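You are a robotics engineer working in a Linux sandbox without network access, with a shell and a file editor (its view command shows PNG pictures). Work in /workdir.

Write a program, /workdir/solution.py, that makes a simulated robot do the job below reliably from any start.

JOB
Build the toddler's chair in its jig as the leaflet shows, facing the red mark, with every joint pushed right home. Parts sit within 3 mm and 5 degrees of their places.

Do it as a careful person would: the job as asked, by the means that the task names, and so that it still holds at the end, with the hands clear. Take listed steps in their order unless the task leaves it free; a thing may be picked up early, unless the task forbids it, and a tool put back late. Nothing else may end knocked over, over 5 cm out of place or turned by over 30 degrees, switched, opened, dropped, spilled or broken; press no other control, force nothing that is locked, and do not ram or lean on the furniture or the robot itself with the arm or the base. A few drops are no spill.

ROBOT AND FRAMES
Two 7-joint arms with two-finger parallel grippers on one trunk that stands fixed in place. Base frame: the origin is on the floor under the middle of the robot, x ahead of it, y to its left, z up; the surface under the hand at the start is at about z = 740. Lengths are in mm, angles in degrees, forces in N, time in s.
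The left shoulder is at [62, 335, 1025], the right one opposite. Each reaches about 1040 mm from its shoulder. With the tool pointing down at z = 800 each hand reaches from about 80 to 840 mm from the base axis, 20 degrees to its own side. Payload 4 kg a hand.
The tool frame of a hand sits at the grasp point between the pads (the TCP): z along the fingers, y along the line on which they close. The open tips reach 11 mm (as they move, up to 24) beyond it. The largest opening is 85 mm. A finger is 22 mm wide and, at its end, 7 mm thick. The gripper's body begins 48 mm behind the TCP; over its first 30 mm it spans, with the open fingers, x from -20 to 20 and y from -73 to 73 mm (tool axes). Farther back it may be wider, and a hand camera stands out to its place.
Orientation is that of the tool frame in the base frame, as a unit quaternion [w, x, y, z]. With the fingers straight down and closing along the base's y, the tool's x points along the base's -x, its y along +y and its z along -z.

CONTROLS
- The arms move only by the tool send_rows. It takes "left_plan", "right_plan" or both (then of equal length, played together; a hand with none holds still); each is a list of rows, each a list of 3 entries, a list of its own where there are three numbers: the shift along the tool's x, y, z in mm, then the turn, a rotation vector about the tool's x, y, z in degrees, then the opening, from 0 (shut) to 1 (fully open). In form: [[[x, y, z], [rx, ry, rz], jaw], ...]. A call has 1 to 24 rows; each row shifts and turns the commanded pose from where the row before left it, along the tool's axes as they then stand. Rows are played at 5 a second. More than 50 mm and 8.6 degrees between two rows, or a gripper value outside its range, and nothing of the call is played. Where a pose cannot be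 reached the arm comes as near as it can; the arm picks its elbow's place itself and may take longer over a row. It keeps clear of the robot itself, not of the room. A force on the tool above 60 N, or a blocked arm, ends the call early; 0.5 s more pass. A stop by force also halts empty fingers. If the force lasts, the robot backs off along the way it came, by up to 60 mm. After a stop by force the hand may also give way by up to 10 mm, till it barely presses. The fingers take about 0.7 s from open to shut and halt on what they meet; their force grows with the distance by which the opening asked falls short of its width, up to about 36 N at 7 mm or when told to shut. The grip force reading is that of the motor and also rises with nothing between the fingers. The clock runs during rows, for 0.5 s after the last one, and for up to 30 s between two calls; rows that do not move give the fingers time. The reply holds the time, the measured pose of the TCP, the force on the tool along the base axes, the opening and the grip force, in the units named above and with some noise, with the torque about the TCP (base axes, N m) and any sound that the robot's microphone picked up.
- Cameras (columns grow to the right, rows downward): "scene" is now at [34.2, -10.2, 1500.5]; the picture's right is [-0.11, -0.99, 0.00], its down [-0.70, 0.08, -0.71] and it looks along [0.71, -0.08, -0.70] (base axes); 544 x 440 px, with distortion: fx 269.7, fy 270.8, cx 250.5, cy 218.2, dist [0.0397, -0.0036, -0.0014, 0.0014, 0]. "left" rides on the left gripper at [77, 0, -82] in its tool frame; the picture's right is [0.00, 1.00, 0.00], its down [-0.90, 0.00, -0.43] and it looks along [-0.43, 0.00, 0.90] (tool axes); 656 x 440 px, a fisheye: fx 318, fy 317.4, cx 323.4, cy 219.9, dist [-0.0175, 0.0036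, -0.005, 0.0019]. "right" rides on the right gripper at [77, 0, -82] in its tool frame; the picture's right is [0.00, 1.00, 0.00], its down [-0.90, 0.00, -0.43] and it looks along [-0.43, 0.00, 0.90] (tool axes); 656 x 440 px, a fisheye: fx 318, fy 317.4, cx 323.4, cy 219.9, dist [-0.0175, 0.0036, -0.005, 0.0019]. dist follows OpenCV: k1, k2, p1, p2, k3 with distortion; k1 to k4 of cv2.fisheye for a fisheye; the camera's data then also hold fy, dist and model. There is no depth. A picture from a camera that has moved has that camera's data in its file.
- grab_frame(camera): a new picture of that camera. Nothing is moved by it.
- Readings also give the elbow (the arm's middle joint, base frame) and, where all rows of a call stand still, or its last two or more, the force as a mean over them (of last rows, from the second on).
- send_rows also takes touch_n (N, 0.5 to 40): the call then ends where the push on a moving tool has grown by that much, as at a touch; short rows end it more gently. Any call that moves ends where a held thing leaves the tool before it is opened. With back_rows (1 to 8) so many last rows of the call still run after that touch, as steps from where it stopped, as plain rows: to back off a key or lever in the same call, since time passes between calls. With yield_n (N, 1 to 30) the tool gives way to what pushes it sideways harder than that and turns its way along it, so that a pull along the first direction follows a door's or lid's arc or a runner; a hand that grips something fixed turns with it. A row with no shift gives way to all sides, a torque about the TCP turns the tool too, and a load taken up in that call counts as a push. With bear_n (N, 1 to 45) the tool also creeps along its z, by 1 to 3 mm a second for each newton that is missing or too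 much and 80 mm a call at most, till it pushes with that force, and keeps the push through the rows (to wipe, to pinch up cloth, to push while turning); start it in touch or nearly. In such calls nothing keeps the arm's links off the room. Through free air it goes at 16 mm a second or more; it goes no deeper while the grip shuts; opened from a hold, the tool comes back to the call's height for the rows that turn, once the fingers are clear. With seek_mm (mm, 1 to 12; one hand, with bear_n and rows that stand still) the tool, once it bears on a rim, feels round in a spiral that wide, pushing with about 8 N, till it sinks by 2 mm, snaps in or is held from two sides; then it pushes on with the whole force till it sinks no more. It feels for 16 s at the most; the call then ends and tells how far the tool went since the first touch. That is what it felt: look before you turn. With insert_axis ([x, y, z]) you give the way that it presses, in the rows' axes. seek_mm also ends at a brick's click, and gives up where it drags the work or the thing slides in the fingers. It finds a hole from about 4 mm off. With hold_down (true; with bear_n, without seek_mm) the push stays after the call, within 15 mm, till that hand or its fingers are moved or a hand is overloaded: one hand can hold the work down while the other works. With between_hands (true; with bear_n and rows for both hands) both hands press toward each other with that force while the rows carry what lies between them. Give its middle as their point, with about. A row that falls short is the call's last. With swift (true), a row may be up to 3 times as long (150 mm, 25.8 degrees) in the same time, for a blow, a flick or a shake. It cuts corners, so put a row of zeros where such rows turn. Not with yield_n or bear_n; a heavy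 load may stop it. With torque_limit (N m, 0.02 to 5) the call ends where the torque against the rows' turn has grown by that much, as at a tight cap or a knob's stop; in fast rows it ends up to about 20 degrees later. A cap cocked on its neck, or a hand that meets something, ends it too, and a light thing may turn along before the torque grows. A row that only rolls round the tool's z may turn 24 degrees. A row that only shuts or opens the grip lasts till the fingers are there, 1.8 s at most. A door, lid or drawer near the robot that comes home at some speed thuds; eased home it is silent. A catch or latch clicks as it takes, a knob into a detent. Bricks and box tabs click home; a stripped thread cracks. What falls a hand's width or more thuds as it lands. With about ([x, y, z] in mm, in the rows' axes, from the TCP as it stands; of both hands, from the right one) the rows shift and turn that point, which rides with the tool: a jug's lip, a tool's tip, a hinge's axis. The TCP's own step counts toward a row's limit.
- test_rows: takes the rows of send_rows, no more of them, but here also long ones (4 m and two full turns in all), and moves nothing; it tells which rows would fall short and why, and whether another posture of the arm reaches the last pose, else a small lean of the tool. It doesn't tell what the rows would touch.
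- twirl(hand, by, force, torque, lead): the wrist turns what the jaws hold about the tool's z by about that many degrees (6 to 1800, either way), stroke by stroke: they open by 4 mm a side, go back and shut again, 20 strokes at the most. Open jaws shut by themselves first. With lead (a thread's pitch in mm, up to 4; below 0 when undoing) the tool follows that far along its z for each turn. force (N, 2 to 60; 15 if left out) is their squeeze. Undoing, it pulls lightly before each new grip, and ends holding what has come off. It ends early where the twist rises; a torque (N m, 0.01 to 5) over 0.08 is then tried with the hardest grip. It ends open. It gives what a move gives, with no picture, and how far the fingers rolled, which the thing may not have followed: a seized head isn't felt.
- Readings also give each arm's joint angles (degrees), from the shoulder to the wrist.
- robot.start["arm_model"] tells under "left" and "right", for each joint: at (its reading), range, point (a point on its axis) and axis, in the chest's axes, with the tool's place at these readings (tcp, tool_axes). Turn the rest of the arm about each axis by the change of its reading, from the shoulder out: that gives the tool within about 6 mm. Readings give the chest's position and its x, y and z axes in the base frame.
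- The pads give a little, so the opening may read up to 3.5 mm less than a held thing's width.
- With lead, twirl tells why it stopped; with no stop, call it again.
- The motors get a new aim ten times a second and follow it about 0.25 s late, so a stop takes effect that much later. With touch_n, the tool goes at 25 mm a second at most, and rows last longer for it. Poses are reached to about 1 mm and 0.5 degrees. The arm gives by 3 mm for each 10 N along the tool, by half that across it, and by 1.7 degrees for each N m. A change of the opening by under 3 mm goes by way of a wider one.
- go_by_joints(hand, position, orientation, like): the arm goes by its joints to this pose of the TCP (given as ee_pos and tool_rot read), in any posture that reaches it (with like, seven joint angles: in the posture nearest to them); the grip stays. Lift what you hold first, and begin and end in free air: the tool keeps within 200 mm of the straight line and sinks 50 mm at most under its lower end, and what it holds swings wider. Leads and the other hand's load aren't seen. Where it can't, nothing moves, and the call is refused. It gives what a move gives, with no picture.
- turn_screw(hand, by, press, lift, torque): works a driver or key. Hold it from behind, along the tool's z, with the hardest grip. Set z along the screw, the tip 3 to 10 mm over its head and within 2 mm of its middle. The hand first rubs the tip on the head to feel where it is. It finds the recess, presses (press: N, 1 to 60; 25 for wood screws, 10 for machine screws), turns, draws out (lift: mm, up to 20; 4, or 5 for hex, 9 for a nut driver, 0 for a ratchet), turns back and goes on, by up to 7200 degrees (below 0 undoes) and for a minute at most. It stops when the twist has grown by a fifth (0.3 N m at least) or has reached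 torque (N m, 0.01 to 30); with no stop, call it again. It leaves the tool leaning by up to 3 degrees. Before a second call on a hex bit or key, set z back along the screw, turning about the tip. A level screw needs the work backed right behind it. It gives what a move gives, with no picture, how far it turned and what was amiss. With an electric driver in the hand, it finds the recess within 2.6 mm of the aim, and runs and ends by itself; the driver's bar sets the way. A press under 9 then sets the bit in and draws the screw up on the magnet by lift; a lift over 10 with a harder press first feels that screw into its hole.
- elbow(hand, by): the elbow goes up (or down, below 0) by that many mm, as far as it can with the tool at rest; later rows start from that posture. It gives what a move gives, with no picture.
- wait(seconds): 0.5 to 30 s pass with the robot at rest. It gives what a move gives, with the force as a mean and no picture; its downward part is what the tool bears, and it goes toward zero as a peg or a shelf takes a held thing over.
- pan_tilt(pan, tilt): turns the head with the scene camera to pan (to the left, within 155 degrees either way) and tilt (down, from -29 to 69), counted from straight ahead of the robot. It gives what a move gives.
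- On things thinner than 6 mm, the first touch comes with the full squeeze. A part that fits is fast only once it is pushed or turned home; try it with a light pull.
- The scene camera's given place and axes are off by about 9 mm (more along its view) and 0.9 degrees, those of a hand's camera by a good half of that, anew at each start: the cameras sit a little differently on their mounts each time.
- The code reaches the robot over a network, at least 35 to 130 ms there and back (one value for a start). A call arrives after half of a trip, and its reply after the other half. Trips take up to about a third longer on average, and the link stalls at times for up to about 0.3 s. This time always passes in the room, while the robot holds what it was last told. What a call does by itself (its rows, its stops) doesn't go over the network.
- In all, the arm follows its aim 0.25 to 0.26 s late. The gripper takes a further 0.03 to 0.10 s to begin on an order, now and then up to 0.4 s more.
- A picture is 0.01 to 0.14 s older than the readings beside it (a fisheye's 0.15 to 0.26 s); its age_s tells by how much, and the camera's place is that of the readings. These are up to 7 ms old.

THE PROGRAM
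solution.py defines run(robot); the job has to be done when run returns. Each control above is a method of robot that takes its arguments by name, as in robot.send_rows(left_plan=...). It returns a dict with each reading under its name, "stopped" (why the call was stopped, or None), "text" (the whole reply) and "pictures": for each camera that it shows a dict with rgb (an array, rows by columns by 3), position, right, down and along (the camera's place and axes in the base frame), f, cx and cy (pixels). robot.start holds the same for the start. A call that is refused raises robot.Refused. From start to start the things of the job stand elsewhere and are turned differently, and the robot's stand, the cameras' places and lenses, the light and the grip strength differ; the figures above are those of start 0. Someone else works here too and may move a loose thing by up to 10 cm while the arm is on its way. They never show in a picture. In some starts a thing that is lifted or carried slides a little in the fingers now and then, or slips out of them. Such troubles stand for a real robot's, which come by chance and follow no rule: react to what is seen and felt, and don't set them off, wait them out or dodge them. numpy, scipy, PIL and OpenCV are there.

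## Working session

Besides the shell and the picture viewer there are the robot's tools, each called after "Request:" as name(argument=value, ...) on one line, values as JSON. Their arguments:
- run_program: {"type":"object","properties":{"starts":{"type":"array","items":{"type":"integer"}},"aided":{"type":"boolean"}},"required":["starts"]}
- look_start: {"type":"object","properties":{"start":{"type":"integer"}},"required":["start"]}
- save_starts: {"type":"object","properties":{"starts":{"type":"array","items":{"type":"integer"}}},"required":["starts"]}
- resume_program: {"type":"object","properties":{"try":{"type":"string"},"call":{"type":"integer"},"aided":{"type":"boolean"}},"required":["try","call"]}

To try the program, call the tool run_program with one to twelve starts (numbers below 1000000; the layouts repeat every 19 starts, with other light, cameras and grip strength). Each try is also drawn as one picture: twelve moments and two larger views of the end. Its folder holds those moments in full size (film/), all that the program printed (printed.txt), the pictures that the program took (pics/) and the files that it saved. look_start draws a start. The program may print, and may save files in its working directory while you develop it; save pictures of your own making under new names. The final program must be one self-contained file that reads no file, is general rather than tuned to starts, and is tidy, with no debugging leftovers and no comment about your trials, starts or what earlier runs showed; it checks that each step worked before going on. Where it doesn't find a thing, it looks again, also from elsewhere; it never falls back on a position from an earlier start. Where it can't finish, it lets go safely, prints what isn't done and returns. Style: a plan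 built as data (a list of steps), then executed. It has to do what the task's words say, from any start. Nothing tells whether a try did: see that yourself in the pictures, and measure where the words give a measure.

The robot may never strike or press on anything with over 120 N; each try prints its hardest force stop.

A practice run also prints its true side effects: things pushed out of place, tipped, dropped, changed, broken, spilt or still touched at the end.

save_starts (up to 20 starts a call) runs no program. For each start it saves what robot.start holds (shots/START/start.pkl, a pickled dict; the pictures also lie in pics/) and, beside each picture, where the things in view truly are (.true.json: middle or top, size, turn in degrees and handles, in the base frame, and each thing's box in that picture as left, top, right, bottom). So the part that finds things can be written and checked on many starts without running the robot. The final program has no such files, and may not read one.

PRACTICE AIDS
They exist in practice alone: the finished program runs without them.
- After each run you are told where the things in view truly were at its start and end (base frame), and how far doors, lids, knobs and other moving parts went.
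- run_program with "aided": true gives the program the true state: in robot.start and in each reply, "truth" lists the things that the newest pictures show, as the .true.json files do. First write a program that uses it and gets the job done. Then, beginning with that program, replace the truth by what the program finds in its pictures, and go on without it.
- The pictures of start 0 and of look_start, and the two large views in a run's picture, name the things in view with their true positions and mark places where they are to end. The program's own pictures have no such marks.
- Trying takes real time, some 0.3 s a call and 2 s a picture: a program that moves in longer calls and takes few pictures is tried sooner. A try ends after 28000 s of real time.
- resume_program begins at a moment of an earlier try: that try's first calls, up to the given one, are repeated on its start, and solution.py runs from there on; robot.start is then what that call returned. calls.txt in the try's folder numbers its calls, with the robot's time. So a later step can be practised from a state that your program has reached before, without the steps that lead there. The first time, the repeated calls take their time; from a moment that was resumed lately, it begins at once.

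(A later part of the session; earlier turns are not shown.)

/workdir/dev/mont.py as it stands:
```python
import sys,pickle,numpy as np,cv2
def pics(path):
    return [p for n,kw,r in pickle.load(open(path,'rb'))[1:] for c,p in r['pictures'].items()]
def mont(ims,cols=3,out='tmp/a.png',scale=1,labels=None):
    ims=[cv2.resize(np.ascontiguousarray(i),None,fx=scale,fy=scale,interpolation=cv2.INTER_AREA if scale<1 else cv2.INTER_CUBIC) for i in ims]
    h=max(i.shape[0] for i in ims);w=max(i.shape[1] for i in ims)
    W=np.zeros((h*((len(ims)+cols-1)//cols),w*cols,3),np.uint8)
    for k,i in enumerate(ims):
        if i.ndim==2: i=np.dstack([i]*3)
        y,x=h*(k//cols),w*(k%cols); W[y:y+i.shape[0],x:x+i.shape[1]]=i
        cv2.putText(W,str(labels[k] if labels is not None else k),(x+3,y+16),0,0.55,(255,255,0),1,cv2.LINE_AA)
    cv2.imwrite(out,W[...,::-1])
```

```bash
cd /workdir; cat src/e_reach.py src/f_hand.py src/g_plan.py
```

```text
# ---------------------------------------------------------------------------- reach and room

SIDE = {"left": 1, "right": -1}
UPPER_ARM, FOREARM, WRIST_TO_TCP = 420.8, 314.3, 309.5
JOINT_LIMITS = np.array([165, 120, 165, 140, 168, 113, 166])
DOWN = turn(y=180)


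def shoulder_of(side):
    return np.array([60.0, 330.0 * side, 1024.8])


def joints_for(side, tool, swivel=0.0):
    """Joint angles for a tool pose with the elbow swung out by swivel; None if out of range."""
    wrist = tool[:3, 3] - WRIST_TO_TCP * tool[:3, 2] - shoulder_of(side)
    span = norm(wrist)
    if not 280 < span < UPPER_ARM + FOREARM - 4:
        return None
    ahead = wrist / span
    above = unit(UP - ahead * ahead[2])
    outward = side * unit(np.array([-ahead[1], ahead[0], 0.0]))
    along = (UPPER_ARM ** 2 + span ** 2 - FOREARM ** 2) / (2 * span)
    swung = above * np.cos(np.radians(swivel)) + outward * np.sin(np.radians(swivel))
    elbow = ahead * along + swung * np.sqrt(UPPER_ARM ** 2 - along ** 2)
    angles, axes = [], np.eye(3)
    for link in (elbow, wrist - elbow, tool[:3, 2]):
        x, y, z = link @ axes
        bend = -1 if not angles and x < 0 else 1
        angles += [np.degrees(np.arctan2(bend * y, bend * x)), bend * np.degrees(np.arctan2(np.hypot(x, y), z))]
        axes = axes @ (turn(z=angles[-2]) @ turn(y=angles[-1]))[:3, :3]
    x, y, _ = -tool[:3, 0] @ axes
    joints = np.array(angles + [np.degrees(np.arctan2(y, x))]) * [-side, 1, side, 1, side, 1, side]
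    return joints if (abs(joints) < JOINT_LIMITS).all() and joints[5] > 14 else None


def arm_at(side, joints):
    """The tool pose and points along the arm's links at these joint angles."""
    q = joints * np.array([-side, 1, side, 1, side, 1, side])
    pose, points = shift(*shoulder_of(side)), []
    for i, (length, bare) in enumerate(((UPPER_ARM, 1), (FOREARM, 1), (WRIST_TO_TCP, 0.4))):
        pose = pose @ turn(z=q[2 * i]) @ turn(y=q[2 * i + 1])
        points.append(apply(pose, np.outer(np.linspace(0, bare * length, 8), UP)))
        pose = pose @ shift(z=length)
    return pose @ turn(z=q[6] + 180), np.vstack(points)


@functools.cache
def hand_shape(opening):
    """Fingers, housing and cameras in the tool frame."""
    ring = [(41 * np.cos(a), 41 * np.sin(a)) for a in np.radians(np.arange(22.5, 360, 45))]
    housing = [prism(ring, -210, -95), box((-58, -30), 18, (-126, -80)),
               box((62, 96), 18, (-120, -80)), box((30, 70), 8, (-128, -100)),
               box((35, 78), 47, (-178, -126))]
    return Shape(finger_pieces(opening) + housing, 8)


@functools.cache
def probes_of(shape):
    return np.vstack([shape.corners, shape.edge_points, shape.skin[::2]])


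@functools.lru_cache(256)
def bounds_of(shape, pose_bytes):
    corners = apply(np.frombuffer(pose_bytes).reshape(4, 4), shape.corners)
    return corners.min(0), corners.max(0)


def gap_to(points, bodies, most=40.0):
    """The least distance from the points to the bodies, up to most."""
    columns = np.ascontiguousarray(points.T)
    low, high = columns.min(1), columns.max(1)
    bounds = np.reshape([bounds_of(body.shape, body.pose.tobytes()) for body in bodies], (-1, 2, 3))
    apart = np.maximum(bounds[:, 0] - high, low - bounds[:, 1]).max(1)
    for body, bound in zip(bodies, apart):
        if bound < max(most, 0):
            shape, back = body.shape, inverse(body.pose)
            local = back[:3, :3] @ columns + back[:3, 3:]
            near = np.maximum(shape.low[:, None] - local, local - shape.high[:, None]).max(0) < most
            if near.any():
                most = min(most, float(shape.distance(local[:, near].T).min()))
    return most


def looking_at(target, distance, heading, slant):
    """The tool pose whose camera looks at target toward heading, slant off the vertical."""
    return shift(*target) @ turn(z=heading) @ turn(y=-slant) @ DOWN @ shift(z=-distance) @ inverse(CAMERA)


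# ---------------------------------------------------------------------------- moving

class Trouble(Exception):
    """A step went wrong in a way that a new look and a new plan may mend."""


class Slipped(Trouble):
    """The held part has left the fingers."""


@dataclass(eq=False)
class Stance:
    """A tool pose with the joint angles that reach it."""
    tool: np.ndarray
    joints: np.ndarray


class Room:
    """What is known to be where, and the robot's latest readings."""

    def __init__(self, robot):
        self.robot, self.readings = robot, robot.start
        self.jig, self.views = None, []
        self.bodies, self.loose, self.lost = [], [], []
        self.hands = [Hand(self, name) for name in ("right", "left")]

    def call(self, control, **arguments):
        try:
            reply = getattr(self.robot, control)(**arguments)
        except self.robot.Refused as refusal:
            raise Trouble(f"{control} was refused: {refusal}") from None
        if "time_s" in reply:
            self.readings = reply
        return reply

    def besides(self, *bodies):
        return [body for body in self.bodies if body not in bodies]

    def remove(self, body):
        self.bodies, self.loose = self.besides(body), [other for other in self.loose if other is not body]

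    def lay(self, body):
        self.bodies.append(body)
        self.loose.append(body)

    def lose(self, body):
        self.remove(body)
        self.lost.append(body)

    def gap(self, points, bodies, most=40.0):
        return gap_to(points, bodies, min(most, points[:, 2].min() - TABLE_Z))


class Hand:
    """One arm with its gripper and camera. load is the held part, placed in the tool frame."""

    def __init__(self, room, name):
        self.room, self.name, self.side = room, name, SIDE[name]
        self.mount = Mount()
        self.rest = np.array([-20.0 * (self.side > 0), -10, 0, 105, 0, 85, 0])
        self.aim, self.jaw, self.load = self.tool, self.opening / 85, None

    def reading(self, what):
        return np.array(self.room.readings[f"{self.name}_{what}"], float)

    @property
    def tool(self):
        pose = shift(*self.reading("ee_pos"))
        pose[:3, :3] = Rotation.from_quat(np.roll(self.reading("tool_rot"), -1)).as_matrix()
        return pose

    @property
    def joints(self):
        return self.reading("joint angles")

    @property
    def opening(self):
        return float(np.clip(self.reading("opening"), 0, 85))

    @property
    def other(self):
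        return next(hand for hand in self.room.hands if hand is not self)

    def stance(self, tool):
        """A stance for the tool pose with the elbow as high as may be; None if out of reach."""
        if norm(tool[:3, 3] - WRIST_TO_TCP * tool[:3, 2] - shoulder_of(self.side)) < UPPER_ARM + FOREARM:
            for swivel in (0, -20, 20, -40):
                joints = joints_for(self.side, tool, swivel)
                if joints is not None:
                    return Stance(tool, joints)
        return None

    def arm_gap(self, joints, bodies, other_joints):
        """How far the arm's links stay from the bodies, the table and the other arm."""
        (tool, links), (other_tool, others) = arm_at(self.side, joints), arm_at(-self.side, other_joints)
        palms = [apply(pose, [[0, 0, -110], [0, 0, -50]]) for pose in (tool, other_tool)]
        girth = np.r_[np.full(len(links), 55), 110, 80]
        apart = norm(np.vstack([links, palms[0]])[:, None] - np.vstack([others, palms[1]]), axis=2)
        return min(self.room.gap(links, bodies, 120) - 60, (apart - girth - girth[:, None]).min())

    def probes(self):
        points = probes_of(hand_shape(round(self.opening)))
        return np.vstack([points, apply(self.load.pose, probes_of(self.load.shape))]) if self.load else points

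    def gap_at(self, joints):
        """How far the arm, the hand and its load stay from everything else at these joint angles."""
        return min(self.room.gap(apply(arm_at(self.side, joints)[0], self.probes()), self.room.bodies),
                   self.arm_gap(joints, self.room.bodies, self.other.joints))

    def _move(self, control, **arguments):
        """Makes a call that moves this hand and tells whether it ended at a touch."""
        stopped = self.room.call(control, **arguments)["stopped"]
        if stopped:
            self.aim = self.tool
        if self.load and (self.opening < 3 or "left the tool" in (stopped or "")):
            raise Slipped(f"the {self.load.kind} slipped out of the {self.name} hand")
        if stopped and "touch_n" not in arguments:
            raise Trouble(stopped)
        return bool(stopped)

    def rows(self, rows, **options):
        return self._move("send_rows", **{f"{self.name}_plan": rows}, **options)

    def line(self, goal, step=25.0, **options):
        """Moves the tool straight to goal; tells whether a touch ended the move."""
        start = self.aim
        way, twist = goal[:3, 3] - start[:3, 3], turn_of(inverse(start) @ goal)
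        count = int(min(24, max(norm(way) / step, norm(twist) / 4) + 1))
        rows = [[(way @ (start @ turn(*twist * i / count))[:3, :3] / count).tolist(),
                 (twist / count).tolist(), self.jaw] for i in range(count)]
        touched = self.rows(rows, **options)
        share = (self.tool[:3, 3] - start[:3, 3]) @ way / (way @ way + 1e-6) if touched else 1.0
        self.aim = shift(*way * share) @ start @ turn(*twist * np.clip(share, 0, 1))
        return touched

    def grip(self, opening):
        """Sets the fingers to an opening in mm; zero grips as hard as they can."""
        if abs(self.jaw - opening / 85) > 0.01:
            self.jaw = opening / 85
            self.rows([[[0, 0, 0], [0, 0, 0], self.jaw]] * 2)

    def hone(self, goal, tolerance):
        """Corrects what the last move fell short of goal."""
        for _ in range(2):
            error = goal[:3, 3] - self.tool[:3, 3]
            if norm(error) > tolerance:
                self.line(shift(*error) @ self.aim @ turn(*turn_of(inverse(self.tool) @ goal)))

    def swing(self, stance):
        """Goes to a stance along a straight line in the joint angles."""
        quaternion = np.roll(Rotation.from_matrix(stance.tool[:3, :3]).as_quat(), 1)
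        self._move("go_by_joints", hand=self.name, position=stance.tool[:3, 3].tolist(),
                   orientation=quaternion.tolist(), like=stance.joints.tolist())
        self.aim = stance.tool

    def raised(self, joints, height):
        """The joint angles with the tool that much higher: straight up if it can, else from the shoulder."""
        stance = self.stance(shift(z=height) @ arm_at(self.side, joints)[0])
        if stance and abs(stance.joints - joints).max() < 60:
            return stance.joints
        return np.clip(joints + height / 10 * np.array([0, -1, 0, 0.5, 0, 0.5, 0]), -JOINT_LIMITS, JOINT_LIMITS)

    def route(self, goal):
        """The stances by which the arm gets to goal clear of everything known; None if there are none."""
        probes, gap = self.probes(), functools.cache(self.gap_at)

        @functools.cache
        def clear(start, end, slope):
            """Whether the gap grows by slope per mm of way from both ends, till it is ample."""
            ends = [apply(arm_at(self.side, joints)[0], probes) for joints in (start, end)]
            length = max(norm(ends[1] - ends[0], axis=1).max(), 2 * abs(np.subtract(end, start)).max())
            shares = np.linspace(0, 1, int(length / 12) + 3)[1:-1]
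            first, last = (min(0.7 * gap(joints), gap(joints)) - 1 for joints in (start, end))
            needs = np.minimum(first + slope * length * shares, last + slope * length * (1 - shares))
            return all(gap(tuple(start + share * np.subtract(end, start))) > min(need, 25)
                       for share, need in zip(shares, needs))

        first, last = self.joints, goal.joints
        floors = [arm_at(self.side, joints)[0][2, 3] for joints in (first, (first + last) / 2, last)]
        options = [[]] + [[self.raised(joints, by)] for by in (40, 90) for joints in (first, last)]
        for level in max(floors[::2]) + np.array([5, 50, 110, 180, 260]):
            a, b, c = (self.raised(joints, max(0, level - floor))
                       for joints, floor in zip((first, (first + last) / 2, last), floors))
            options += [[a], [c], [b], [a, c], [a, b, c]]
        for slope, stops in itertools.product((0.15, 0.03), options):
            path = [tuple(joints) for joints in (first, *stops, last)]
            if all(gap(joints) > 8 for joints in path[1:-1]) and all(clear(*leg, slope) for leg in zip(path, path[1:])):
                return [Stance(arm_at(self.side, joints)[0], joints) for joints in stops] + [goal]
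        return None

    def travel(self, goal):
        route = self.route(goal)
        if route is None:
            raise Trouble(f"the {self.name} arm has no clear way")
        for stance in route:
            self.swing(stance)

    def park(self):
        """Takes the arm up and back, out of the other's way."""
        joints = np.r_[self.rest[:6], np.clip(self.joints[6], -150, 150)]
        if abs(joints - self.joints).max() > 12:
            self.travel(Stance(arm_at(self.side, joints)[0], joints))

    def view_of(self, picture):
        return View(picture, self.mount, self.tool, self.opening)

    def look(self):
        """A picture taken after the arm has come to rest."""
        self.room.call("wait", seconds=0.5)
        return self.view_of(self.room.call("grab_frame", camera=self.name)["pictures"][self.name])


# ---------------------------------------------------------------------------- the leaflet's steps

@dataclass(eq=False)
class Step:
    """One part to be set in one place."""
    name: str
    kind: str
    place: np.ndarray   # in the plan: from the middle of the jig's plate
    depth: float = 0.0  # how far the part sinks from meeting its joint till it is home
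    early: float = 0.0  # how far short of home the fingers may let go where they have no room


def at(x, y, z, heading):
    return shift(x, y, z) @ turn(z=heading)


BACK, FRONT, LEFT, RIGHT = HALF_PITCH, -HALF_PITCH, HALF_PITCH, -HALF_PITCH
RAIL_FOOT = LEG_HEIGHT - RAIL_HEIGHT
SEAT = LEG_HEIGHT + BOARD_HEIGHT
POST_FOOT = SEAT - TENON
SLAT_FEET = {name: GROOVE_FOOT + i * SLAT_HEIGHT for i, name in enumerate(("lowest", "middle", "highest"))}

PLAN = [
    Step("back left leg", "leg", at(BACK, LEFT, 0, 180), SOCKET),
    Step("back right leg", "leg", at(BACK, RIGHT, 0, 90), SOCKET),
    Step("front left leg", "leg", at(FRONT, LEFT, 0, 270), SOCKET),
    Step("front right leg", "leg", at(FRONT, RIGHT, 0, 0), SOCKET),
    Step("back rail", "plain rail", at(BACK, 0, RAIL_FOOT, 90), RAIL_HEIGHT),
    Step("front rail", "plain rail", at(FRONT, 0, RAIL_FOOT, 90), RAIL_HEIGHT),
    Step("left rail", "pinned rail", at(0, LEFT, RAIL_FOOT, 0), RAIL_HEIGHT),
    Step("right rail", "pinned rail", at(0, RIGHT, RAIL_FOOT, 0), RAIL_HEIGHT),
    Step("rear middle board", "board", at(PIN_AT, 0, LEG_HEIGHT, 90), BOARD_HEIGHT, 11),
    Step("front middle board", "board", at(-PIN_AT, 0, LEG_HEIGHT, 90), BOARD_HEIGHT, 11),
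    Step("back board", "board", at(BACK, 0, LEG_HEIGHT, 90), BOARD_HEIGHT, 15),
    Step("front board", "board", at(FRONT, 0, LEG_HEIGHT, 90), BOARD_HEIGHT, 15),
    Step("left peg", "peg", at(FRONT, LEFT, SEAT - PEG_HEIGHT, 0), PEG_HEIGHT, 32),
    Step("right peg", "peg", at(FRONT, RIGHT, SEAT - PEG_HEIGHT, 0), PEG_HEIGHT, 32),
    Step("left post", "post", at(BACK, LEFT, POST_FOOT, 270), TENON),
    Step("right post", "post", at(BACK, RIGHT, POST_FOOT, 90), TENON),
    *(Step(f"{name} slat", "slat", at(BACK, 0, POST_FOOT + foot, 90), POST_HEIGHT - foot,
           POST_SHOULDER - foot - 20) for name, foot in SLAT_FEET.items()),
    Step("top rail", "top rail", at(BACK, 0, POST_FOOT + POST_SHOULDER, 90),
         POST_HEIGHT - POST_SHOULDER, 11),
]
```

```bash
cd /workdir; cat src/h_grasp.py src/i_look.py
```

```text
# ---------------------------------------------------------------------------- choosing grasps

ACROSS = {"x": turn(z=90), "y": np.eye(4), "z": turn(x=90)}

# For each kind: the axes across which it is gripped and its width there; then, each with its cost,
# the spots along its x, those along its z, and how far the pads reach past the spot.
RAIL_HOLDS = [("y", 18, {0: 0, 25: 2, 50: 6}, {17: 0}, {12: 0, 4: 2, -4: 4}),
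              ("z", 34, {0: 0}, {17: 0}, {5: 0})]
HOLDS = {
    "leg": [("xy", 38, {0: 0}, {102: 0, 120: 2, 65: 3, 28: 3}, {14: 0})],
    "plain rail": RAIL_HOLDS,
    "pinned rail": RAIL_HOLDS,
    "board": [("y", 56, {0: 0, 15: 3, 35: 8}, {8: 0}, {5: 0, 1: 1.5})],
    "peg": [("xy", 12, {0: 0}, {39: 0, 15: 0, 47: 2, 7: 2}, {8: 0, 3: 1})],
    "post": [("xy", 28, {0: 0}, {152: 0, 110: 3}, {10: 0})],
    "slat": [("y", 8, {0: 0, 12: 1, 24: 2, 36: 4}, {19: 0}, {12: 0, 2: 2}),
             ("z", 24, {0: 0, 25: 2}, {19: 0}, {1.5: 0})],
    "top rail": [("y", 24, {0: 0, 20: 1, 40: 4}, {26: 0}, {16: 0, 2: 2}),
                 ("z", 52, {0: 0}, {26: 0}, {8: 0})],
}
LEAST_GAP = 1.0


@dataclass(eq=False)
class Grasp:
    """The tool's pose in the frame of a part, and the part's width there."""
    pose: np.ndarray
    width: float
    cost: float = 0.0


@dataclass(eq=False)
class Approach:
    """The hand looks from lookout, swings to entry, goes straight to tool and leaves by exit."""
    lookout: Stance
    entry: Stance
    tool: np.ndarray
    exit: np.ndarray
    opening: float
    cost: float


@dataclass(eq=False)
class Carry:
    """One hand takes one part to the place of a step."""
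    hand: Hand
    body: Body
    grasp: Grasp
    roll: float
    pick: Approach
    step: Step
    put: Approach


@functools.cache
def grasps_of(kind):
    grasps = []
    for axes, width, along_x, along_z, bites in HOLDS[kind]:
        probes = probes_of(hand_shape(width - 8))
        behind_pads = probes[probes[:, 2] < finger_reach(width) - 47]
        along_x = {sign * x: cost for x, cost in along_x.items() for sign in (1, -1)}
        pitches = np.arange(0, 360, 7.5)
        for axis, x, z, bite, pitch, flip in itertools.product(axes, along_x, along_z, bites, pitches, (0, 180)):
            skew = np.radians(abs((pitch + 45) % 90 - 45))
            tip = (bite - 11 * np.sin(skew)) / np.cos(skew)
            pose = shift(x, 0, z) @ ACROSS[axis] @ turn(y=pitch) @ turn(z=flip) @ shift(z=tip - finger_reach(width))
            if SHAPES[kind].distance(apply(pose, behind_pads)).min() > 0:
                grasps.append(Grasp(pose, width, along_x[x] + along_z[z] + bites[bite]))
    return grasps


def symmetries(kind):
    """The turns that leave a part as it was."""
    yaws = {"leg": (0,), "post": (0,), "peg": (0, 90, 180, 270)}.get(kind, (0, 180))
    turns = [turn(z=yaw) for yaw in yaws]
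    if kind in ("plain rail", "board", "slat", "peg"):
        turns += [pose @ shift(z=SHAPES[kind].high[2]) @ turn(x=180) for pose in turns]
    return turns


def slant_of(tool):
    """The angle between the fingers and straight down."""
    return 180 - lean_of(tool)


def way_out(hand, tool, body, opening, bodies):
    """The pose straight back from tool where the fingers are clear of body, and the least gap so far."""
    probes, between = probes_of(hand_shape(round(opening))), probes_of(finger_shape(0))
    upward = [unit(UP - tool[2, 1] * tool[:3, 1])] if abs(tool[2, 1]) < 0.7 else []
    for direction in upward + [-tool[:3, 2]]:
        gap = 15.0
        for distance in range(0, 110, 6):
            pose = shift(*direction * distance) @ tool
            gap = hand.room.gap(apply(pose, probes), bodies, gap)
            if gap < LEAST_GAP or gap_to(apply(pose, probes), [body], 5) < LEAST_GAP:
                break
            if gap_to(apply(pose, between), [body], 15) > 10:
                if hand.stance(pose):
                    return pose, gap
                break
    return None, 0.0


def lookout_over(hand, tool, rise):
    """A stance that much over the tool pose, drawn toward the shoulder as far as reach demands."""
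    inward = unit((shoulder_of(hand.side) - tool[:3, 3]) * [1, 1, 0])
    stances = (hand.stance(shift(*inward * distance + rise * UP) @ tool) for distance in (0, 20, 40, 70))
    return next(filter(None, stances), None)


def approach(hand, rise, entry, tool, leave, opening, gap, bodies):
    """The approach by these poses, if the arm can take them all in one posture."""
    stances = [lookout_over(hand, entry, rise), *map(hand.stance, (entry, tool, leave))]
    if not all(stances):
        return None
    joints = np.array([stance.joints for stance in stances])
    if np.ptp(joints, axis=0).max() > 60 or min(hand.arm_gap(q, bodies, hand.other.rest) for q in joints[::2]) < 10:
        return None
    if hand.room.gap(apply(stances[0].tool, probes_of(hand_shape(85))), bodies, 10) < 8:
        return None
    strain = max(0.0, (abs(joints) - JOINT_LIMITS).max() + 10) + max(0.0, 28 - joints[1:, 3].min())
    return Approach(stances[0], stances[1], tool, leave, opening, 8 / (gap + 1) + strain / 8)


def pick_approach(hand, body, grasp, roll):
    """With a roll the fingers close askew, and the part rights itself between them."""
    square = body.pose @ grasp.pose
    spot, axis = apply(square, [0, 0, 15]), unit(np.cross(square[:3, 1], UP))
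    tool = shift(*spot) @ turn(*roll * axis) @ shift(*-spot) @ square
    if not hand.stance(tool):
        return None
    bodies = hand.room.besides(body)
    for spare, cost in ((14, 0), (7, 3)):
        opening = min(85.0, grasp.width + spare + 0.5 * abs(roll))
        entry, gap = way_out(hand, tool, body, opening, bodies)
        if entry is not None:
            rise = max(40.0, TABLE_Z + LEG_HEIGHT + 45 - entry[2, 3])
            lifted = shift(z=TENON + 12 if body.kind == "post" else 42) @ tool
            way = approach(hand, rise, entry, tool, lifted, opening, gap, bodies)
            return way and replace(way, cost=way.cost + cost)
    return None


def put_approach(hand, step, grasp, bodies):
    """The approach that takes a part so held as near to home as the hand has room to go."""
    home, opening = step.place @ grasp.pose, grasp.width + 6
    entry = shift(z=step.depth + 6) @ home
    if not hand.stance(entry):
        return None
    probes = apply(home, probes_of(hand_shape(round(opening))))
    early, gap = None, 15.0
    for height in np.linspace(step.depth + 6, 0, 23):
        here = hand.room.gap(probes + height * UP, bodies, gap)
        if here < (3 if step.kind == "slat" else LEAST_GAP):
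            break
        early, gap = height, here
    if early is None or early > step.early:
        return None
    tool = shift(z=early) @ home
    leave, _ = way_out(hand, tool, part(step.kind, shift(z=early) @ step.place), opening, bodies)
    if leave is None:
        return None
    if abs(tool[2, 1]) < 0.7 and entry[2, 3] > leave[2, 3]:
        leave = entry
    way = approach(hand, 30, entry, tool, leave, opening, gap, bodies)
    return way and replace(way, cost=way.cost + slant_of(tool) / 10 + early / 6)


def direct_carry(room, step, parts):
    """The cheapest way for one hand to carry one of the parts to the step's place, or None."""
    pick_for = functools.cache(pick_approach)
    put_for = functools.cache(lambda hand, same, grasp, body: put_approach(hand, same, grasp, room.besides(body)))
    alike = [replace(step, place=step.place @ symmetry) for symmetry in symmetries(step.kind)]
    most = {"post": 0, "peg": 0, "leg": 10, "board": 15}.get(step.kind, 35)
    rolls = range(-most, most + 1, 5)
    options = []
    for body, grasp, same in itertools.product(parts, grasps_of(step.kind), alike):
        taken, given = slant_of(body.pose @ grasp.pose), slant_of(same.place @ grasp.pose)
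        for hand, roll in itertools.product(room.hands, rolls) if taken < 70 and given < 95 else []:
            across = max(0.0, -hand.side * body.middle[1])
            cost = grasp.cost + taken / 20 + given / 10 + abs(roll) / 3 + across / 100
            options.append((cost, hand, body, grasp, roll, same))
    best, least = None, np.inf
    for cost, hand, body, grasp, roll, same in sorted(options, key=lambda option: option[0]):
        if cost + 2 > least:
            break
        pick = hand.stance(same.place @ grasp.pose) and pick_for(hand, body, grasp, roll)
        put = pick and put_for(hand, same, grasp, body)
        if put:
            total = cost + pick.cost + put.cost + abs(pick.lookout.joints - put.lookout.joints).max() / 120
            if total < least:
                best, least = Carry(hand, body, grasp, roll, pick, same, put), total
    return best


def free_places(room, body):
    """Places on the table, near and easy to reach, where a part can be set down for a new grip."""
    attitudes = [np.eye(4)] if body.kind not in ("post", "peg") else []
    if lean_of(body.pose) > 45:
        down = np.eye(3)[abs(body.pose[2, :3]).argmax()] * np.sign(body.pose[2, :3])
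        attitudes.append(turn(*90 * np.cross(down, UP)) if down[2] == 0 else turn(x=90))
    others = room.besides(body)
    x, y, _ = room.jig.middle
    spots = [np.array([x + dx, y + dy]) for dx in range(-110, 130, 30) for dy in range(-480, 481, 40)]
    for yaw, attitude, side in itertools.product((90, 0, 180, 270, 45, 135), attitudes, (1, -1)):
        pose = resting(body.kind, turn(z=yaw) @ attitude, TABLE_Z).pose
        probes, handy = apply(pose, probes_of(body.shape)), [480, 280 * side * np.sign(body.middle[1] - y)]
        for spot in sorted(spots, key=lambda spot: norm(spot - handy))[:60]:
            if gap_to(probes + [*spot, 0], others, 50) > 35:
                yield Step("table", body.kind, shift(*spot) @ pose, 4)
                break


def plan_carry(room, step, parts):
    """A carry to the step's place, or else to a place from where there is one."""
    carry = direct_carry(room, step, parts)
    if carry:
        return carry
    for body in parts:
        for stop in free_places(room, body):
            carry = direct_carry(room, stop, [body])
            if carry:
                pose, body.pose = body.pose, stop.place
                onward = direct_carry(room, step, [body])
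                body.pose = pose
                if onward:
                    return carry
    raise Trouble(f"no hand can bring a {step.kind} to its place")


# ---------------------------------------------------------------------------- looking round

# Views over the table: how far beyond the jig, how far to the hand's side of it, and the slant.
SURVEY = {"left": [(-90, 330, 0), (210, 330, -10), (290, 100, -20)],
          "right": [(-140, 0, 5), (-130, 330, 0), (100, 460, 0), (290, 380, -15), (290, 100, -15), (0, 170, 0)]}
# Close views of the jig: how far before its middle, distance, heading and slant.
CLOSE_VIEWS = [(40, 250, 270, 35), (0, 260, 180, 0), (40, 230, 90, 25)]


def look_from(hand, tools):
    """A list with the view from the first of these tool poses that the hand can safely get to."""
    hand.other.park()
    for stance in filter(None, map(hand.stance, tools)):
        if hand.gap_at(stance.joints) > 15 and hand.route(stance):
            hand.travel(stance)
            return [hand.look()]
    return []


def look_down(hand, x, y, slant=0.0, z=TABLE_Z + 20):
    """A list with a view of a spot from above, as near to that slant as reach and room allow."""
    tries = itertools.product((0, 50, 100), (380, 450, 320, 520), (0, -15, -30))
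    return look_from(hand, (looking_at([x, y - np.sign(y) * inward, z], distance, 180, slant + more)
                            for inward, distance, more in tries))


def look_over_table(room, centre):
    return [view for hand in room.hands[::-1] for beyond, aside, slant in SURVEY[hand.name]
            for view in look_down(hand, centre[0] + beyond, centre[1] + hand.side * aside, slant)]


def survey(room):
    """Finds the jig, calibrates the hand cameras on it, and finds the kit."""
    unseen = Shape([box((300, 1200), 800, (TABLE_Z, TABLE_Z + 220))], 500)
    room.bodies = [Body("unseen", unseen, np.eye(4))]
    views = [hand.view_of(room.robot.start["pictures"][hand.name]) for hand in room.hands]
    jig = find_jig(views) or find_jig(look_over_table(room, (550, 0)))
    if jig is None:
        raise Trouble("the jig is nowhere to be seen")
    for offset in ((0, 0), (60, 50)):
        views += look_over_table(room, jig.middle[:2] + offset)
        jig = calibrate(jig, views)
        kit = find_kit(views, jig)
        if len(kit) > sum(count for _, count, _ in KIT):
            break
    room.bodies = [jig, find_wall(views, jig), *kit]
    for hand in room.hands:
        for before, distance, heading, slant in CLOSE_VIEWS:
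            views += look_from(hand, (looking_at(jig.middle - [before, 0, 0], distance + more, hand.side * heading, slant)
                                      for more in (0, 40, 80)))
    jig.pose = calibrate(jig, views).pose
    for body in kit:
        body.pose = fit(body, views, [2, 2, 0, 0, 0, 2], room.besides(body)).pose
    room.jig, room.views = jig, views
    room.loose = [body for body in kit if body.kind in HOLDS]
    note('survey', len(views), len(kit), jig.pose[:3, 3], [h.mount.error for h in room.hands], round(agreement(jig, views)[0], 2))


def still_there(room, body, views):
    """False if the views show that a body is not at its known place."""
    share, amount = agreement(body, views, room.besides(body))
    if share < 0.4 and amount > 60:
        share, amount = agreement(fit(body, views, [1, 1, 0, 0, 0, 1], room.besides(body), (2, 2)),
                                  views, room.besides(body))
    return share > 0.35 or amount < 60


def review(room, body, view):
    """Measures a part anew before it is gripped; False if it or a neighbour is not as it was thought."""
    others = room.besides(body)
    level = abs(body.pose[2, :3]).max() > 0.9999
    seen = fit(body, [view], [3, 3, 0, 0, 0, 3] if level else [1, 1, 0.2, 0.2, 0.2, 1], others)
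    seen = identify(seen, [*room.views, view], others)
    if seen.kind == body.kind and norm(seen.middle - body.middle) < 8:
        turned, body.pose = norm(turn_of(inverse(seen.pose) @ body.pose)), seen.pose
    else:
        turned = 0.0
    note('seen', round(turned, 1), np.round(agreement(seen, [view], others), 2).tolist())
    for other in room.loose:
        if norm(other.middle - body.middle) < 230 and not still_there(room, other, [view]):
            note('NOT THERE', other.kind, other.middle, agreement(other, [view], room.besides(other)))
            room.lose(other)
    return turned < 15 and not room.lost


def search(room):
    """Looks for the lost parts round where they last were, and then over the whole table."""
    x, y, _ = room.lost[0].middle
    hand = room.hands[int(y > room.jig.middle[1])]
    hand.grip(85)
    views = [view for beyond, aside, slant in ((-40, 0, -25), (0, 130, 0), (40, 0, 15), (0, -130, 0))
             for view in look_down(hand, x + beyond, y + aside, slant)]
    for centre, half_size in (((x, y), (300, 300)), (room.jig.middle + [130, 0, 0], (370, 620))):
        for body in room.loose:
            if not still_there(room, body, views):
                room.lose(body)
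        for body in list(room.lost):
            seen = body if evidence(body, views, room.bodies) > 25 else None
            seen = seen or find_stray(body.kind, views, centre, half_size, room.bodies)
            if seen:
                note('FOUND', seen.kind, seen.middle, seen.middle - body.middle, 'lean', round(lean_of(seen.pose)), np.round(agreement(seen, views, room.bodies), 2).tolist())
                room.lost.remove(body)
                room.lay(seen)
        room.views = views
        if not room.lost:
            return
        views = views + look_over_table(room, room.jig.middle)
    missing, room.lost = room.lost, []
    raise Trouble(f"a {missing[0].kind} is nowhere to be seen")
```

```bash
cd /workdir; cat src/j_build.py dev/rec.py dev/mk.py dev/h.py dev/t10.py
```

```text
# ---------------------------------------------------------------------------- building

TOUCH_N, PUSH_N = 6.0, 9.0
SEEK = [(0, 0), (0, 0), (1.8, 0), (-1.8, 0), (0, 1.8), (0, -1.8)]


def offset_of(pose, place):
    """How far a pose is from a place, in mm and in degrees."""
    return norm(pose[:3, 3] - place[:3, 3]), norm(turn_of(inverse(place) @ pose))


def reach_for(room, step):
    """Brings a hand over a part for the step and makes sure of its place; returns the carry."""
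    for _ in range(5):
        if room.lost:
            search(room)
        parts = [body for body in room.loose if body.kind == step.kind]
        if not parts:
            room.lost.append(part(step.kind, step.place))
            continue
        carry = plan_carry(room, step, parts)
        hand = carry.hand
        note('==', carry.step.name, carry.body.middle, cdesc(carry), state=state_of(room))
        hand.other.park()
        hand.travel(carry.pick.lookout)
        hand.grip(85)
        if review(room, carry.body, hand.look()):
            carry.pick = pick_approach(hand, carry.body, carry.grasp, carry.roll)
            if carry.pick:
                return carry
    raise Trouble(f"no {step.kind} is within reach")


def pick_up(carry):
    hand, body, way = carry.hand, carry.body, carry.pick
    hand.grip(way.opening)
    hand.travel(way.entry)
    blocked = hand.line(way.tool, 5, touch_n=TOUCH_N) and offset_of(hand.tool, way.tool)[0] > 3
    if not blocked:
        hand.hone(way.tool, 1.2)
        hand.grip(0)
    if blocked or not -4 < hand.opening - carry.grasp.width < 4 + abs(carry.roll) / 2:
        note('BAD GRIP', blocked, hand.opening, off(hand.tool, way.tool))
        hand.grip(way.opening)
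        hand.line(way.entry.tool, 10)
        hand.travel(way.lookout)
        hand.room.lose(body)
        raise Trouble(f"the fingers did not close on the {body.kind}")
    hand.load = body.at(inverse(carry.grasp.pose))
    if not carry.roll:
        hand.load.pose[[0, 2], 3] = (inverse(hand.tool) @ body.pose)[[0, 2], 3]
    hand.room.remove(body)
    gripped = hand.opening
    if hand.line(shift(z=way.exit[2, 3] - way.tool[2, 3]) @ hand.aim, 5, touch_n=25):
        raise Trouble(f"the {body.kind} does not come free")
    if carry.roll: note('rolled', gripped, hand.opening)


def measure_load(hand, view):
    """Fits the held part to a view; it may have slid or swung about the line on which the fingers close."""
    tool, bodies = hand.tool, hand.room.bodies
    thought = hand.load.at(tool @ hand.load.pose)
    pads = tool @ shift(z=12) @ turn(y=np.degrees(np.arctan2(tool[2, 0], tool[2, 2])))
    options = [fit(thought, [view], [0.15, 0.3, 3, 0.3, 1, 0.3], bodies, about=pads)]
    for spread in ([2, 0, 24, 0, 2, 0], [10, 0, 12, 0, 20, 0]):
        slid = settle(thought, [view], spread, bodies, pads, 1200)
        options.append(fit(slid, [view], [3, 0.3, 3, 0.3, 3, 0.3], bodies, about=pads))
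    shares = [agreement(option, [view], bodies)[0] for option in options]
    best = int(np.argmax(shares + np.array([0.08, 0.0, 0.0])))
    note('held', hand.opening, off(options[best].pose, thought.pose), np.round(shares, 2).tolist())
    hand.load = options[best].at(inverse(tool) @ options[best].pose)


def board_offset(room, step, view):
    """How far the hole in the board lies off the mortise under it, for a peg or a post."""
    boards = [body for body in room.besides(*room.loose) if body.kind == "board"]
    if step.kind not in ("peg", "post") or step.name == "table" or not boards:
        return np.zeros(3)
    mortise = step.place[:3, 3]
    board = min(boards, key=lambda body: norm(body.middle - mortise))
    board.pose = fit(board, [view], [2, 2, 0, 0, 0, 1], room.besides(board)).pose
    holes = apply(board.pose, [[-HALF_PITCH, 0, 0], [HALF_PITCH, 0, 0]])
    return min((holes - mortise) * [1, 1, 0], key=norm)


def set_in(hand, step, way):
    """Lowers the held part into its place; returns the approach and how far from home it still is."""
    room = hand.room
    early = way.tool[2, 3] - way.entry.tool[2, 3] + step.depth + 6
    for seek in SEEK:
        hand.travel(way.lookout)
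        view = hand.look()
        measure_load(hand, view)
        home = shift(*seek) @ step.place @ inverse(hand.load.pose)
        if max(offset_of(shift(z=early) @ home, way.tool)) > 4:
            way = put_approach(hand, step, Grasp(inverse(hand.load.pose), hand.opening), room.bodies)
            if way is None:
                raise Trouble(f"the {step.kind} has slid too far in the fingers")
            early = way.tool[2, 3] - home[2, 3]
        view.blockers.append(hand.load.at(hand.tool @ hand.load.pose))
        aside = board_offset(room, step, view)
        entry = shift(*aside + (step.depth + 6) * UP) @ home
        hand.travel(hand.stance(entry) or way.entry)
        hand.hone(entry, 0.7)
        touched = False
        if norm(aside) > 0:
            note('aside', aside)
            touched = hand.line(shift(z=-BOARD_HEIGHT) @ hand.aim, 4, touch_n=TOUCH_N)
            touched = touched or hand.line(shift(*-aside) @ hand.aim, 2, touch_n=TOUCH_N)
        sink = hand.tool[2, 3] - home[2, 3] - (early if early > 1 else -14)
        touched = touched or hand.line(shift(z=-sink) @ hand.aim, 4, touch_n=PUSH_N)
        short = hand.tool[2, 3] - home[2, 3]
        note('in', touched, off(hand.tool, home), round(early, 1), hand.reading('ft_force'))
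        if short < early + 4:
            return way, short
        hand.line(entry, 5)
    raise Trouble(f"the {step.kind} does not go into its place")


def let_go(hand, step, way):
    """Opens the fingers and draws them off the part, which is returned as lying at the step's place."""
    hand.load = None
    hand.grip(way.opening)
    if hand.room.readings.get('heard'): note('HEARD', hand.room.readings['heard'])
    hand.line(shift(*way.exit[:3, 3] - way.tool[:3, 3]) @ hand.aim, 10)
    return part(step.kind, step.place)


def push_home(hand, body, short):
    """Presses on the middle of a part's top with the shut fingers."""
    room = hand.room
    column = body.middle + np.outer(np.arange(0, 120, 0.25), UP)
    top = column[body.distance(column) < 0][-1]
    inward = unit((shoulder_of(hand.side) - top) * [1, 1, 0])
    probes, options = probes_of(hand_shape(0)), []
    for slant, heading, yaw in itertools.product(range(0, 60, 10), (0, -25, 25), range(0, 360, 30)):
        tool = turn(*slant * apply(turn(z=heading), np.cross(UP, inward))) @ turn(z=yaw) @ DOWN
        tips = apply(tool, box(11, 7, (finger_reach(0),) * 2))
        tool = shift(*top - [*tips.mean(0)[:2], tips[:, 2].min()]) @ tool
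        stance = hand.stance(shift(z=short + 12) @ tool)
        gaps = (room.gap(apply(tool, probes) + z * UP, room.bodies, 8) for z in np.arange(6, short + 18, 12))
        if stance and hand.stance(shift(z=-14) @ tool) and all(gap > 4 for gap in gaps):
            options.append((slant + abs(stance.joints - hand.joints).max() / 4, stance, tool))
    if not options:
        raise Trouble(f"the {hand.name} hand cannot press on the {body.kind}")
    _, stance, tool = min(options, key=lambda option: option[0])
    hand.grip(0)
    hand.travel(stance)
    touched = hand.line(shift(z=-14) @ tool, 4, touch_n=PUSH_N)
    note('pushed', touched, round(slant_of(tool)), off(hand.tool, tool)[:3])
    hand.line(stance.tool, 10)


def inspect(hand, body, lookout, rise):
    """Where a part that was set in really is, or None; it may stand up to rise short of home."""
    others = hand.room.besides(body)
    hand.travel(lookout)
    hand.grip(85)
    views = [hand.look()]
    for slant in (-30, 10, None):
        raised = settle(body.at(shift(z=rise / 2) @ body.pose), views, [4, 4, 4 + rise / 2, 2, 2, 2], others)
        options = [fit(start, views, [2, 2, 2, 0.5, 0.5, 1], others) for start in (body, raised)]
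        shares = [agreement(option, views, others)[0] for option in options]
        seen = options[int(shares[1] > shares[0] + 0.05)]
        note('placed', off(seen.pose, body.pose), np.round(shares, 2).tolist())
        if slant is None or max(shares) > 0.4 and sits_at(seen, body):
            return seen if max(shares) > 0.35 else None
        views += look_down(hand, *body.middle[:2], slant, body.middle[2] - 100)


def sits_at(seen, body):
    return norm(seen.middle - body.middle) < 2.8 and offset_of(seen.pose, body.pose)[1] < 4


def carry_out(room, step):
    """Fetches a part for the step, sets it in, pushes it home and checks it."""
    for _ in range(3):
        carry = reach_for(room, step)
        hand = carry.hand
        pick_up(carry)
        way, short = set_in(hand, carry.step, carry.put)
        body = let_go(hand, carry.step, way)
        room.lay(body)
        seen = inspect(hand, body, way.lookout, max(short, 0.0))
        if seen and short > 2 and carry.step.name == step.name:
            push_home(hand, body, max(seen.middle[2] - body.middle[2], 0.0))
            if not sits_at(seen, body):
                seen = inspect(hand, body, way.lookout, short)
        if seen is None:
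            room.lose(body)
            raise Trouble(f"the {step.kind} is not where it was put")
        if carry.step.name == step.name and sits_at(seen, body):
            room.loose.remove(body)
            return
        if not sits_at(seen, body):
            body.pose = seen.pose
    raise Trouble(f"the {step.kind} does not sit right")


def empty_hands(room):
    """Sets down on the table whatever a hand still holds."""
    for hand in room.hands:
        if hand.load and hand.opening > 3:
            grasp = Grasp(inverse(hand.load.pose), hand.opening)
            for stop in free_places(room, hand.load.at(hand.tool @ hand.load.pose)):
                way = put_approach(hand, stop, grasp, room.bodies)
                if way:
                    room.lay(let_go(hand, stop, set_in(hand, stop, way)[0]))
                    break
        elif hand.load:
            room.lose(hand.load.at(hand.tool @ hand.load.pose))
            hand.load = None


def attempt(room, step):
    """Tries a step till it is done or has failed too often; tells which."""
    for _ in range(5):
        try:
            empty_hands(room)
            carry_out(room, step)
            return True
        except Trouble as trouble:
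            note(f"TROUBLE {step.name}: {trouble}", room.readings.get('heard'))
    return False


def run(robot):
    room = Room(robot)
    start(room)
    steps = [replace(step, place=room.jig.pose @ shift(z=PLATE) @ step.place) for step in PLAN]
    for step in steps[sum(b.kind in HOLDS for b in room.besides(*room.loose)):]:
        if not attempt(room, step):
            print('NOT DONE from', step.name)
            break
    for hand in room.hands:
        hand.park()


import pickle, time, traceback
_run = run
class _Rec:
    def __init__(s, robot):
        s._r=robot; s.start=robot.start; s.Refused=robot.Refused; s.log=[('start',{},s.lean(robot.start))]; s.t=0
    def lean(s,r):
        r=dict(r); r['pictures']={c:{k:v for k,v in p.items() if k!='rgb'} for c,p in r.get('pictures',{}).items()}; return r
    def __getattr__(s,n):
        def f(**kw):
            t=time.time(); r=getattr(s._r,n)(**kw); s.t+=time.time()-t; s.log.append((n,kw,s.lean(r))); return r
        return f
NOTES=[]; LOG=open('notes.txt','w')
def note(*a, **k):
    if a:
        print(f'[{len(REC.log)-1}]', *a, file=LOG, flush=True)
        if a[0][:3].isupper(): print(f'[{len(REC.log)-1}]', *a)
    if k: NOTES.append((len(REC.log)-1,k))
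def run(robot):
    global REC
    np.set_printoptions(precision=1,suppress=True,linewidth=160)
    REC=_Rec(robot); t=time.time()
    try: _run(REC)
    except Exception: print(traceback.format_exc(limit=-3)); print(traceback.format_exc(),file=LOG,flush=True)
    finally:
        pickle.dump(REC.log,open('log.pkl','wb')); pickle.dump(NOTES,open('notes.pkl','wb'))
        print('real',round(time.time()-t),'in calls',round(REC.t),'cpu',round(time.process_time()))

def off(a, b):
    return np.r_[a[:3, 3] - b[:3, 3], b[:3,:3] @ turn_of(inverse(b) @ a)]
def cdesc(c): return f"{c.hand.name[0]} s{slant_of(c.pick.tool):.0f}/{slant_of(c.put.tool):.0f} r{c.roll} g{c.grasp.cost} e{c.put.tool[2,3]-(c.step.place@c.grasp.pose)[2,3]:.0f}"
def state_of(room):
    return dict(bodies=[(b.kind, b.pose.tolist(), b in room.loose) for b in room.bodies], mounts=[h.mount.error.tolist() for h in room.hands])
def start(room):
    if not RESUME: return survey(room)
    room.bodies = [part(k, np.array(p)) for k, p, l in RESUME['bodies']]
    room.loose = [b for b, x in zip(room.bodies, RESUME['bodies']) if x[2]]
    room.jig = room.bodies[0]
    for h, m in zip(room.hands, RESUME['mounts']): h.mount.error = np.array(m)
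"""mk.py [run_dir step_name_or_index] builds a dev solution.py"""
import sys,glob,pickle
s=''.join(open(f).read() for f in sorted(glob.glob('/workdir/src/[a-y]_*.py')))
res=None
if len(sys.argv)>1:
    N=[(c,k['state']) for c,k in pickle.load(open(sys.argv[1]+'/notes.pkl','rb')) if 'state' in k]
    c,res=[x for x in N if x[0]<=int(sys.argv[2])][-1]; print('state of call',c)
open('/workdir/solution.py','w').write(s+open('/workdir/dev/rec.py').read()+f'\nDEBUG=False\nRESUME={res!r}\n')
import glob,pickle,time,sys,os
for f in sorted(glob.glob('/workdir/src/[a-y]_*.py')): exec(compile(open(f).read(),f,'exec'))
exec(open('/workdir/dev/mont.py').read())
np.set_printoptions(precision=2,suppress=True,linewidth=160)
def tool_of(r,h):
    q=r[h+'_tool_rot'];T=shift(*r[h+'_ee_pos']);T[:3,:3]=Rotation.from_quat([*q[1:],q[0]]).as_matrix();return T
def load_views(path,mounts):
    V=[];last=None
    for n,kw,r in pickle.load(open(path,'rb')):
        if 'time_s' in r: last=r
        if n=='start': continue
        for c,p in r.get('pictures',{}).items():
            if c=='scene': continue
            v=View(p,mounts[c],tool_of(last,c),last[c+'_opening']); v.hand=c; v.reading=last; v.truth=r.get('truth'); V.append(v)
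    return V
def overlay(v,bodies,zoom=3,crop=True,others=(),size=None):
    im=cv2.resize(v.rgb,None,fx=zoom,fy=zoom,interpolation=cv2.INTER_CUBIC);A=[]
    for b in bodies:
        o=Outline(v,b,[x for x in [*bodies,*others] if x is not b])
        if not len(o.points): continue
        px,_=o.drawn(b.pose);px=(px+.5)*zoom-.5;A.append(px)
        for p,c in zip(px,o.contour): cv2.circle(im,(int(round(p[0])),int(round(p[1]))),1 if zoom>1.5 else 0,(0,255,255) if c else (255,0,255),-1)
    if crop and A:
        A=np.vstack(A);lo=np.maximum(A.min(0)-8*zoom,0).astype(int);hi=(A.max(0)+8*zoom).astype(int);im=im[lo[1]:hi[1],lo[0]:hi[0]]
        if im.shape[0]>im.shape[1]: im=np.rot90(im)
    if size:
        k=min(size[0]/im.shape[1],size[1]/im.shape[0]); im=cv2.resize(np.ascontiguousarray(im),None,fx=k,fy=k,interpolation=cv2.INTER_AREA)
    return im
def B(kind,x,y,z,yaw): return Body(kind,SHAPES[kind],shift(x,y,z)@turn(z=yaw))
def desc(b): return f"{b.kind} {b.pose[:3,3]} yaw {np.degrees(np.arctan2(b.pose[1,0],b.pose[0,0])):.2f} lean {lean_of(b.pose):.2f}"
def dimfit(make,d0,pose,views,others=(),spread=(3,3,0,0,0,2),its=4):
    """fits dimensions by moving the sampled edge points with the nearest corners"""
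    from scipy.optimize import minimize
    d=np.array(d0,float);b=Body('x',Shape(make(*d)),pose)
    def sc(d,b):
        bb=Body('x',Shape(make(*d)),b.pose);bb=fit(bb,views,spread,others,reaches=(2,2));return agreement(bb,views,others)[0],bb
    best,b=sc(d,b)
    for st in (1,0.5,0.25)[:its]:
        for i in range(len(d)):
            for sg in (1,-1):
                moved=False
                while True:
                    e=d.copy();e[i]+=sg*st;s,bb=sc(e,b)
                    if s>best: best,b,d,moved=s,bb,e,True
                    else: break
                if moved: break
    print('dims',d,'score',round(best,3),desc(b));return b
import json
NAMES={'slotted leg':'leg','plain rail':'plain rail','pinned rail':'pinned rail','seat board':'board','square peg':'peg','grooved post':'post'}
def truth_bodies(things): return [B(NAMES[t['name']],*t['centre'][:2],t['foot_top_z'][0],t['yaw']) for t in things]
def start_truth(s):
    seen={}
    for f in glob.glob(f'/workdir/shots/{s}/pics/*.true.json'):
        for t in json.load(open(f))['things']: seen[(t['name'],tuple(t['centre']))]=t
    return truth_bodies(seen.values())
def start_views(s):
    st=pickle.load(open(f'/workdir/shots/{s}/start.pkl','rb'))
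    return [View(st['pictures'][h],Mount(),tool_of(st,h),85) for h in ('left','right')]
def load_run(d,mounts=None):
    """log, views (each with .call) of a recorded try"""
    mounts=mounts or {'left':Mount(),'right':Mount()}
    L=pickle.load(open(d+'/log.pkl','rb'));files={c:sorted(glob.glob(f'{d}/pics/*_{c}.png'),key=lambda f:int(os.path.basename(f).split('_')[0])) for c in ('left','right','scene')}
    V=[]
    for i,(n,kw,r) in enumerate(L):
        if 'time_s' in r: last=r
        for c,p in r.get('pictures',{}).items():
            f=files[c].pop(0)
            if c=='scene': continue
            p=dict(p,rgb=cv2.imread(f)[...,::-1].copy())
            v=View(p,mounts[c],tool_of(last,c),min(85,max(0,last[c+'_opening']))); v.hand=c; v.reading=last; v.truth=r.get('truth'); v.call=i; v.tool=tool_of(last,c); V.append(v)
    return L,V,mounts
def load_cal(s):
    cal=pickle.load(open('/workdir/tmp/cal.pkl','rb'))
    d=[d for d in cal if d.endswith(f'start{s}')][0]
    L,V,M=load_run('/workdir/'+d)
    for h in M: M[h].error=cal[d][1][h]
    return L,V,Body('jig',SHAPES['jig'],cal[d][0])
DEBUG=False
def fake_room(s):
    class R: pass
    r=R(); r.start=pickle.load(open(f'/workdir/shots/{s}/start.pkl','rb')); room=Room(r)
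    room.bodies=[part(k,p) for k,p in pickle.load(open(f'/workdir/tmp/kit{s}.pkl','rb'))]
    room.jig=jig=room.bodies[0]; T=start_truth(s)
    if s in (6,14): room.bodies=[b for b in room.bodies if b.kind!='leaflet']+[part('leaflet',jig.pose@shift(280,200))]
    for b in room.bodies:
        if b.kind=='post': b.pose=min(T,key=lambda x:norm(x.middle-b.middle)).pose
    room.loose=[b for b in room.bodies if b.kind in HOLDS]
    return room,[replace(st,place=jig.pose@shift(z=PLATE)@st.place) for st in PLAN]
def cdesc(c): return f"{c.hand.name[0]} s{slant_of(c.pick.tool):.0f}/{slant_of(c.put.tool):.0f} r{c.roll} g{c.grasp.cost} e{c.put.tool[2,3]-(c.step.place@c.grasp.pose)[2,3]:.0f}"
def plan_view(bodies,k=0.5,marks=()):
    im=np.full((int(850*k),int(1300*k),3),255,np.uint8)
    P=lambda p:np.stack([(600-p[...,1])*k,(1130-p[...,0])*k],-1).astype(np.int32)
    for b in bodies:
        for pc in b.shape.pieces: cv2.polylines(im,[cv2.convexHull(P(apply(b.pose,pc)))],True,(200,100,0) if b.kind in HOLDS else (0,0,160),1)
    for sd in (1,-1): cv2.circle(im,tuple(map(int,P(shoulder_of(sd)))),int(728*k),(0,200,0),1)
    for m in marks: cv2.circle(im,tuple(map(int,P(np.array(m)))),5,(255,0,0),-1)
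    return im
exec(open('dev/h.py').read())
for s in map(int,sys.argv[1:]):
    room,steps=fake_room(s); t=time.time(); out=[]
    for st in steps:
        P=[b for b in room.loose if b.kind==st.kind]
        try:
            c=plan_carry(room,st,P); via=''
            if c.step.name=='table': via=cdesc(c)+' VIA '; c.body.pose=c.step.place; c=plan_carry(room,st,P)
            b=c.body
            if via or c.roll and st.kind not in ('slat','top rail'): out.append(f"{st.name}:{via}{cdesc(c)}")
        except Trouble: b=P[0]; out.append(f"{st.name}:NONE {b.middle[:2].round()}")
        room.loose.remove(b); b.pose=st.place
    print(s,room.jig.middle[:2].round(),round(time.time()-t),' | '.join(out),flush=True)
```

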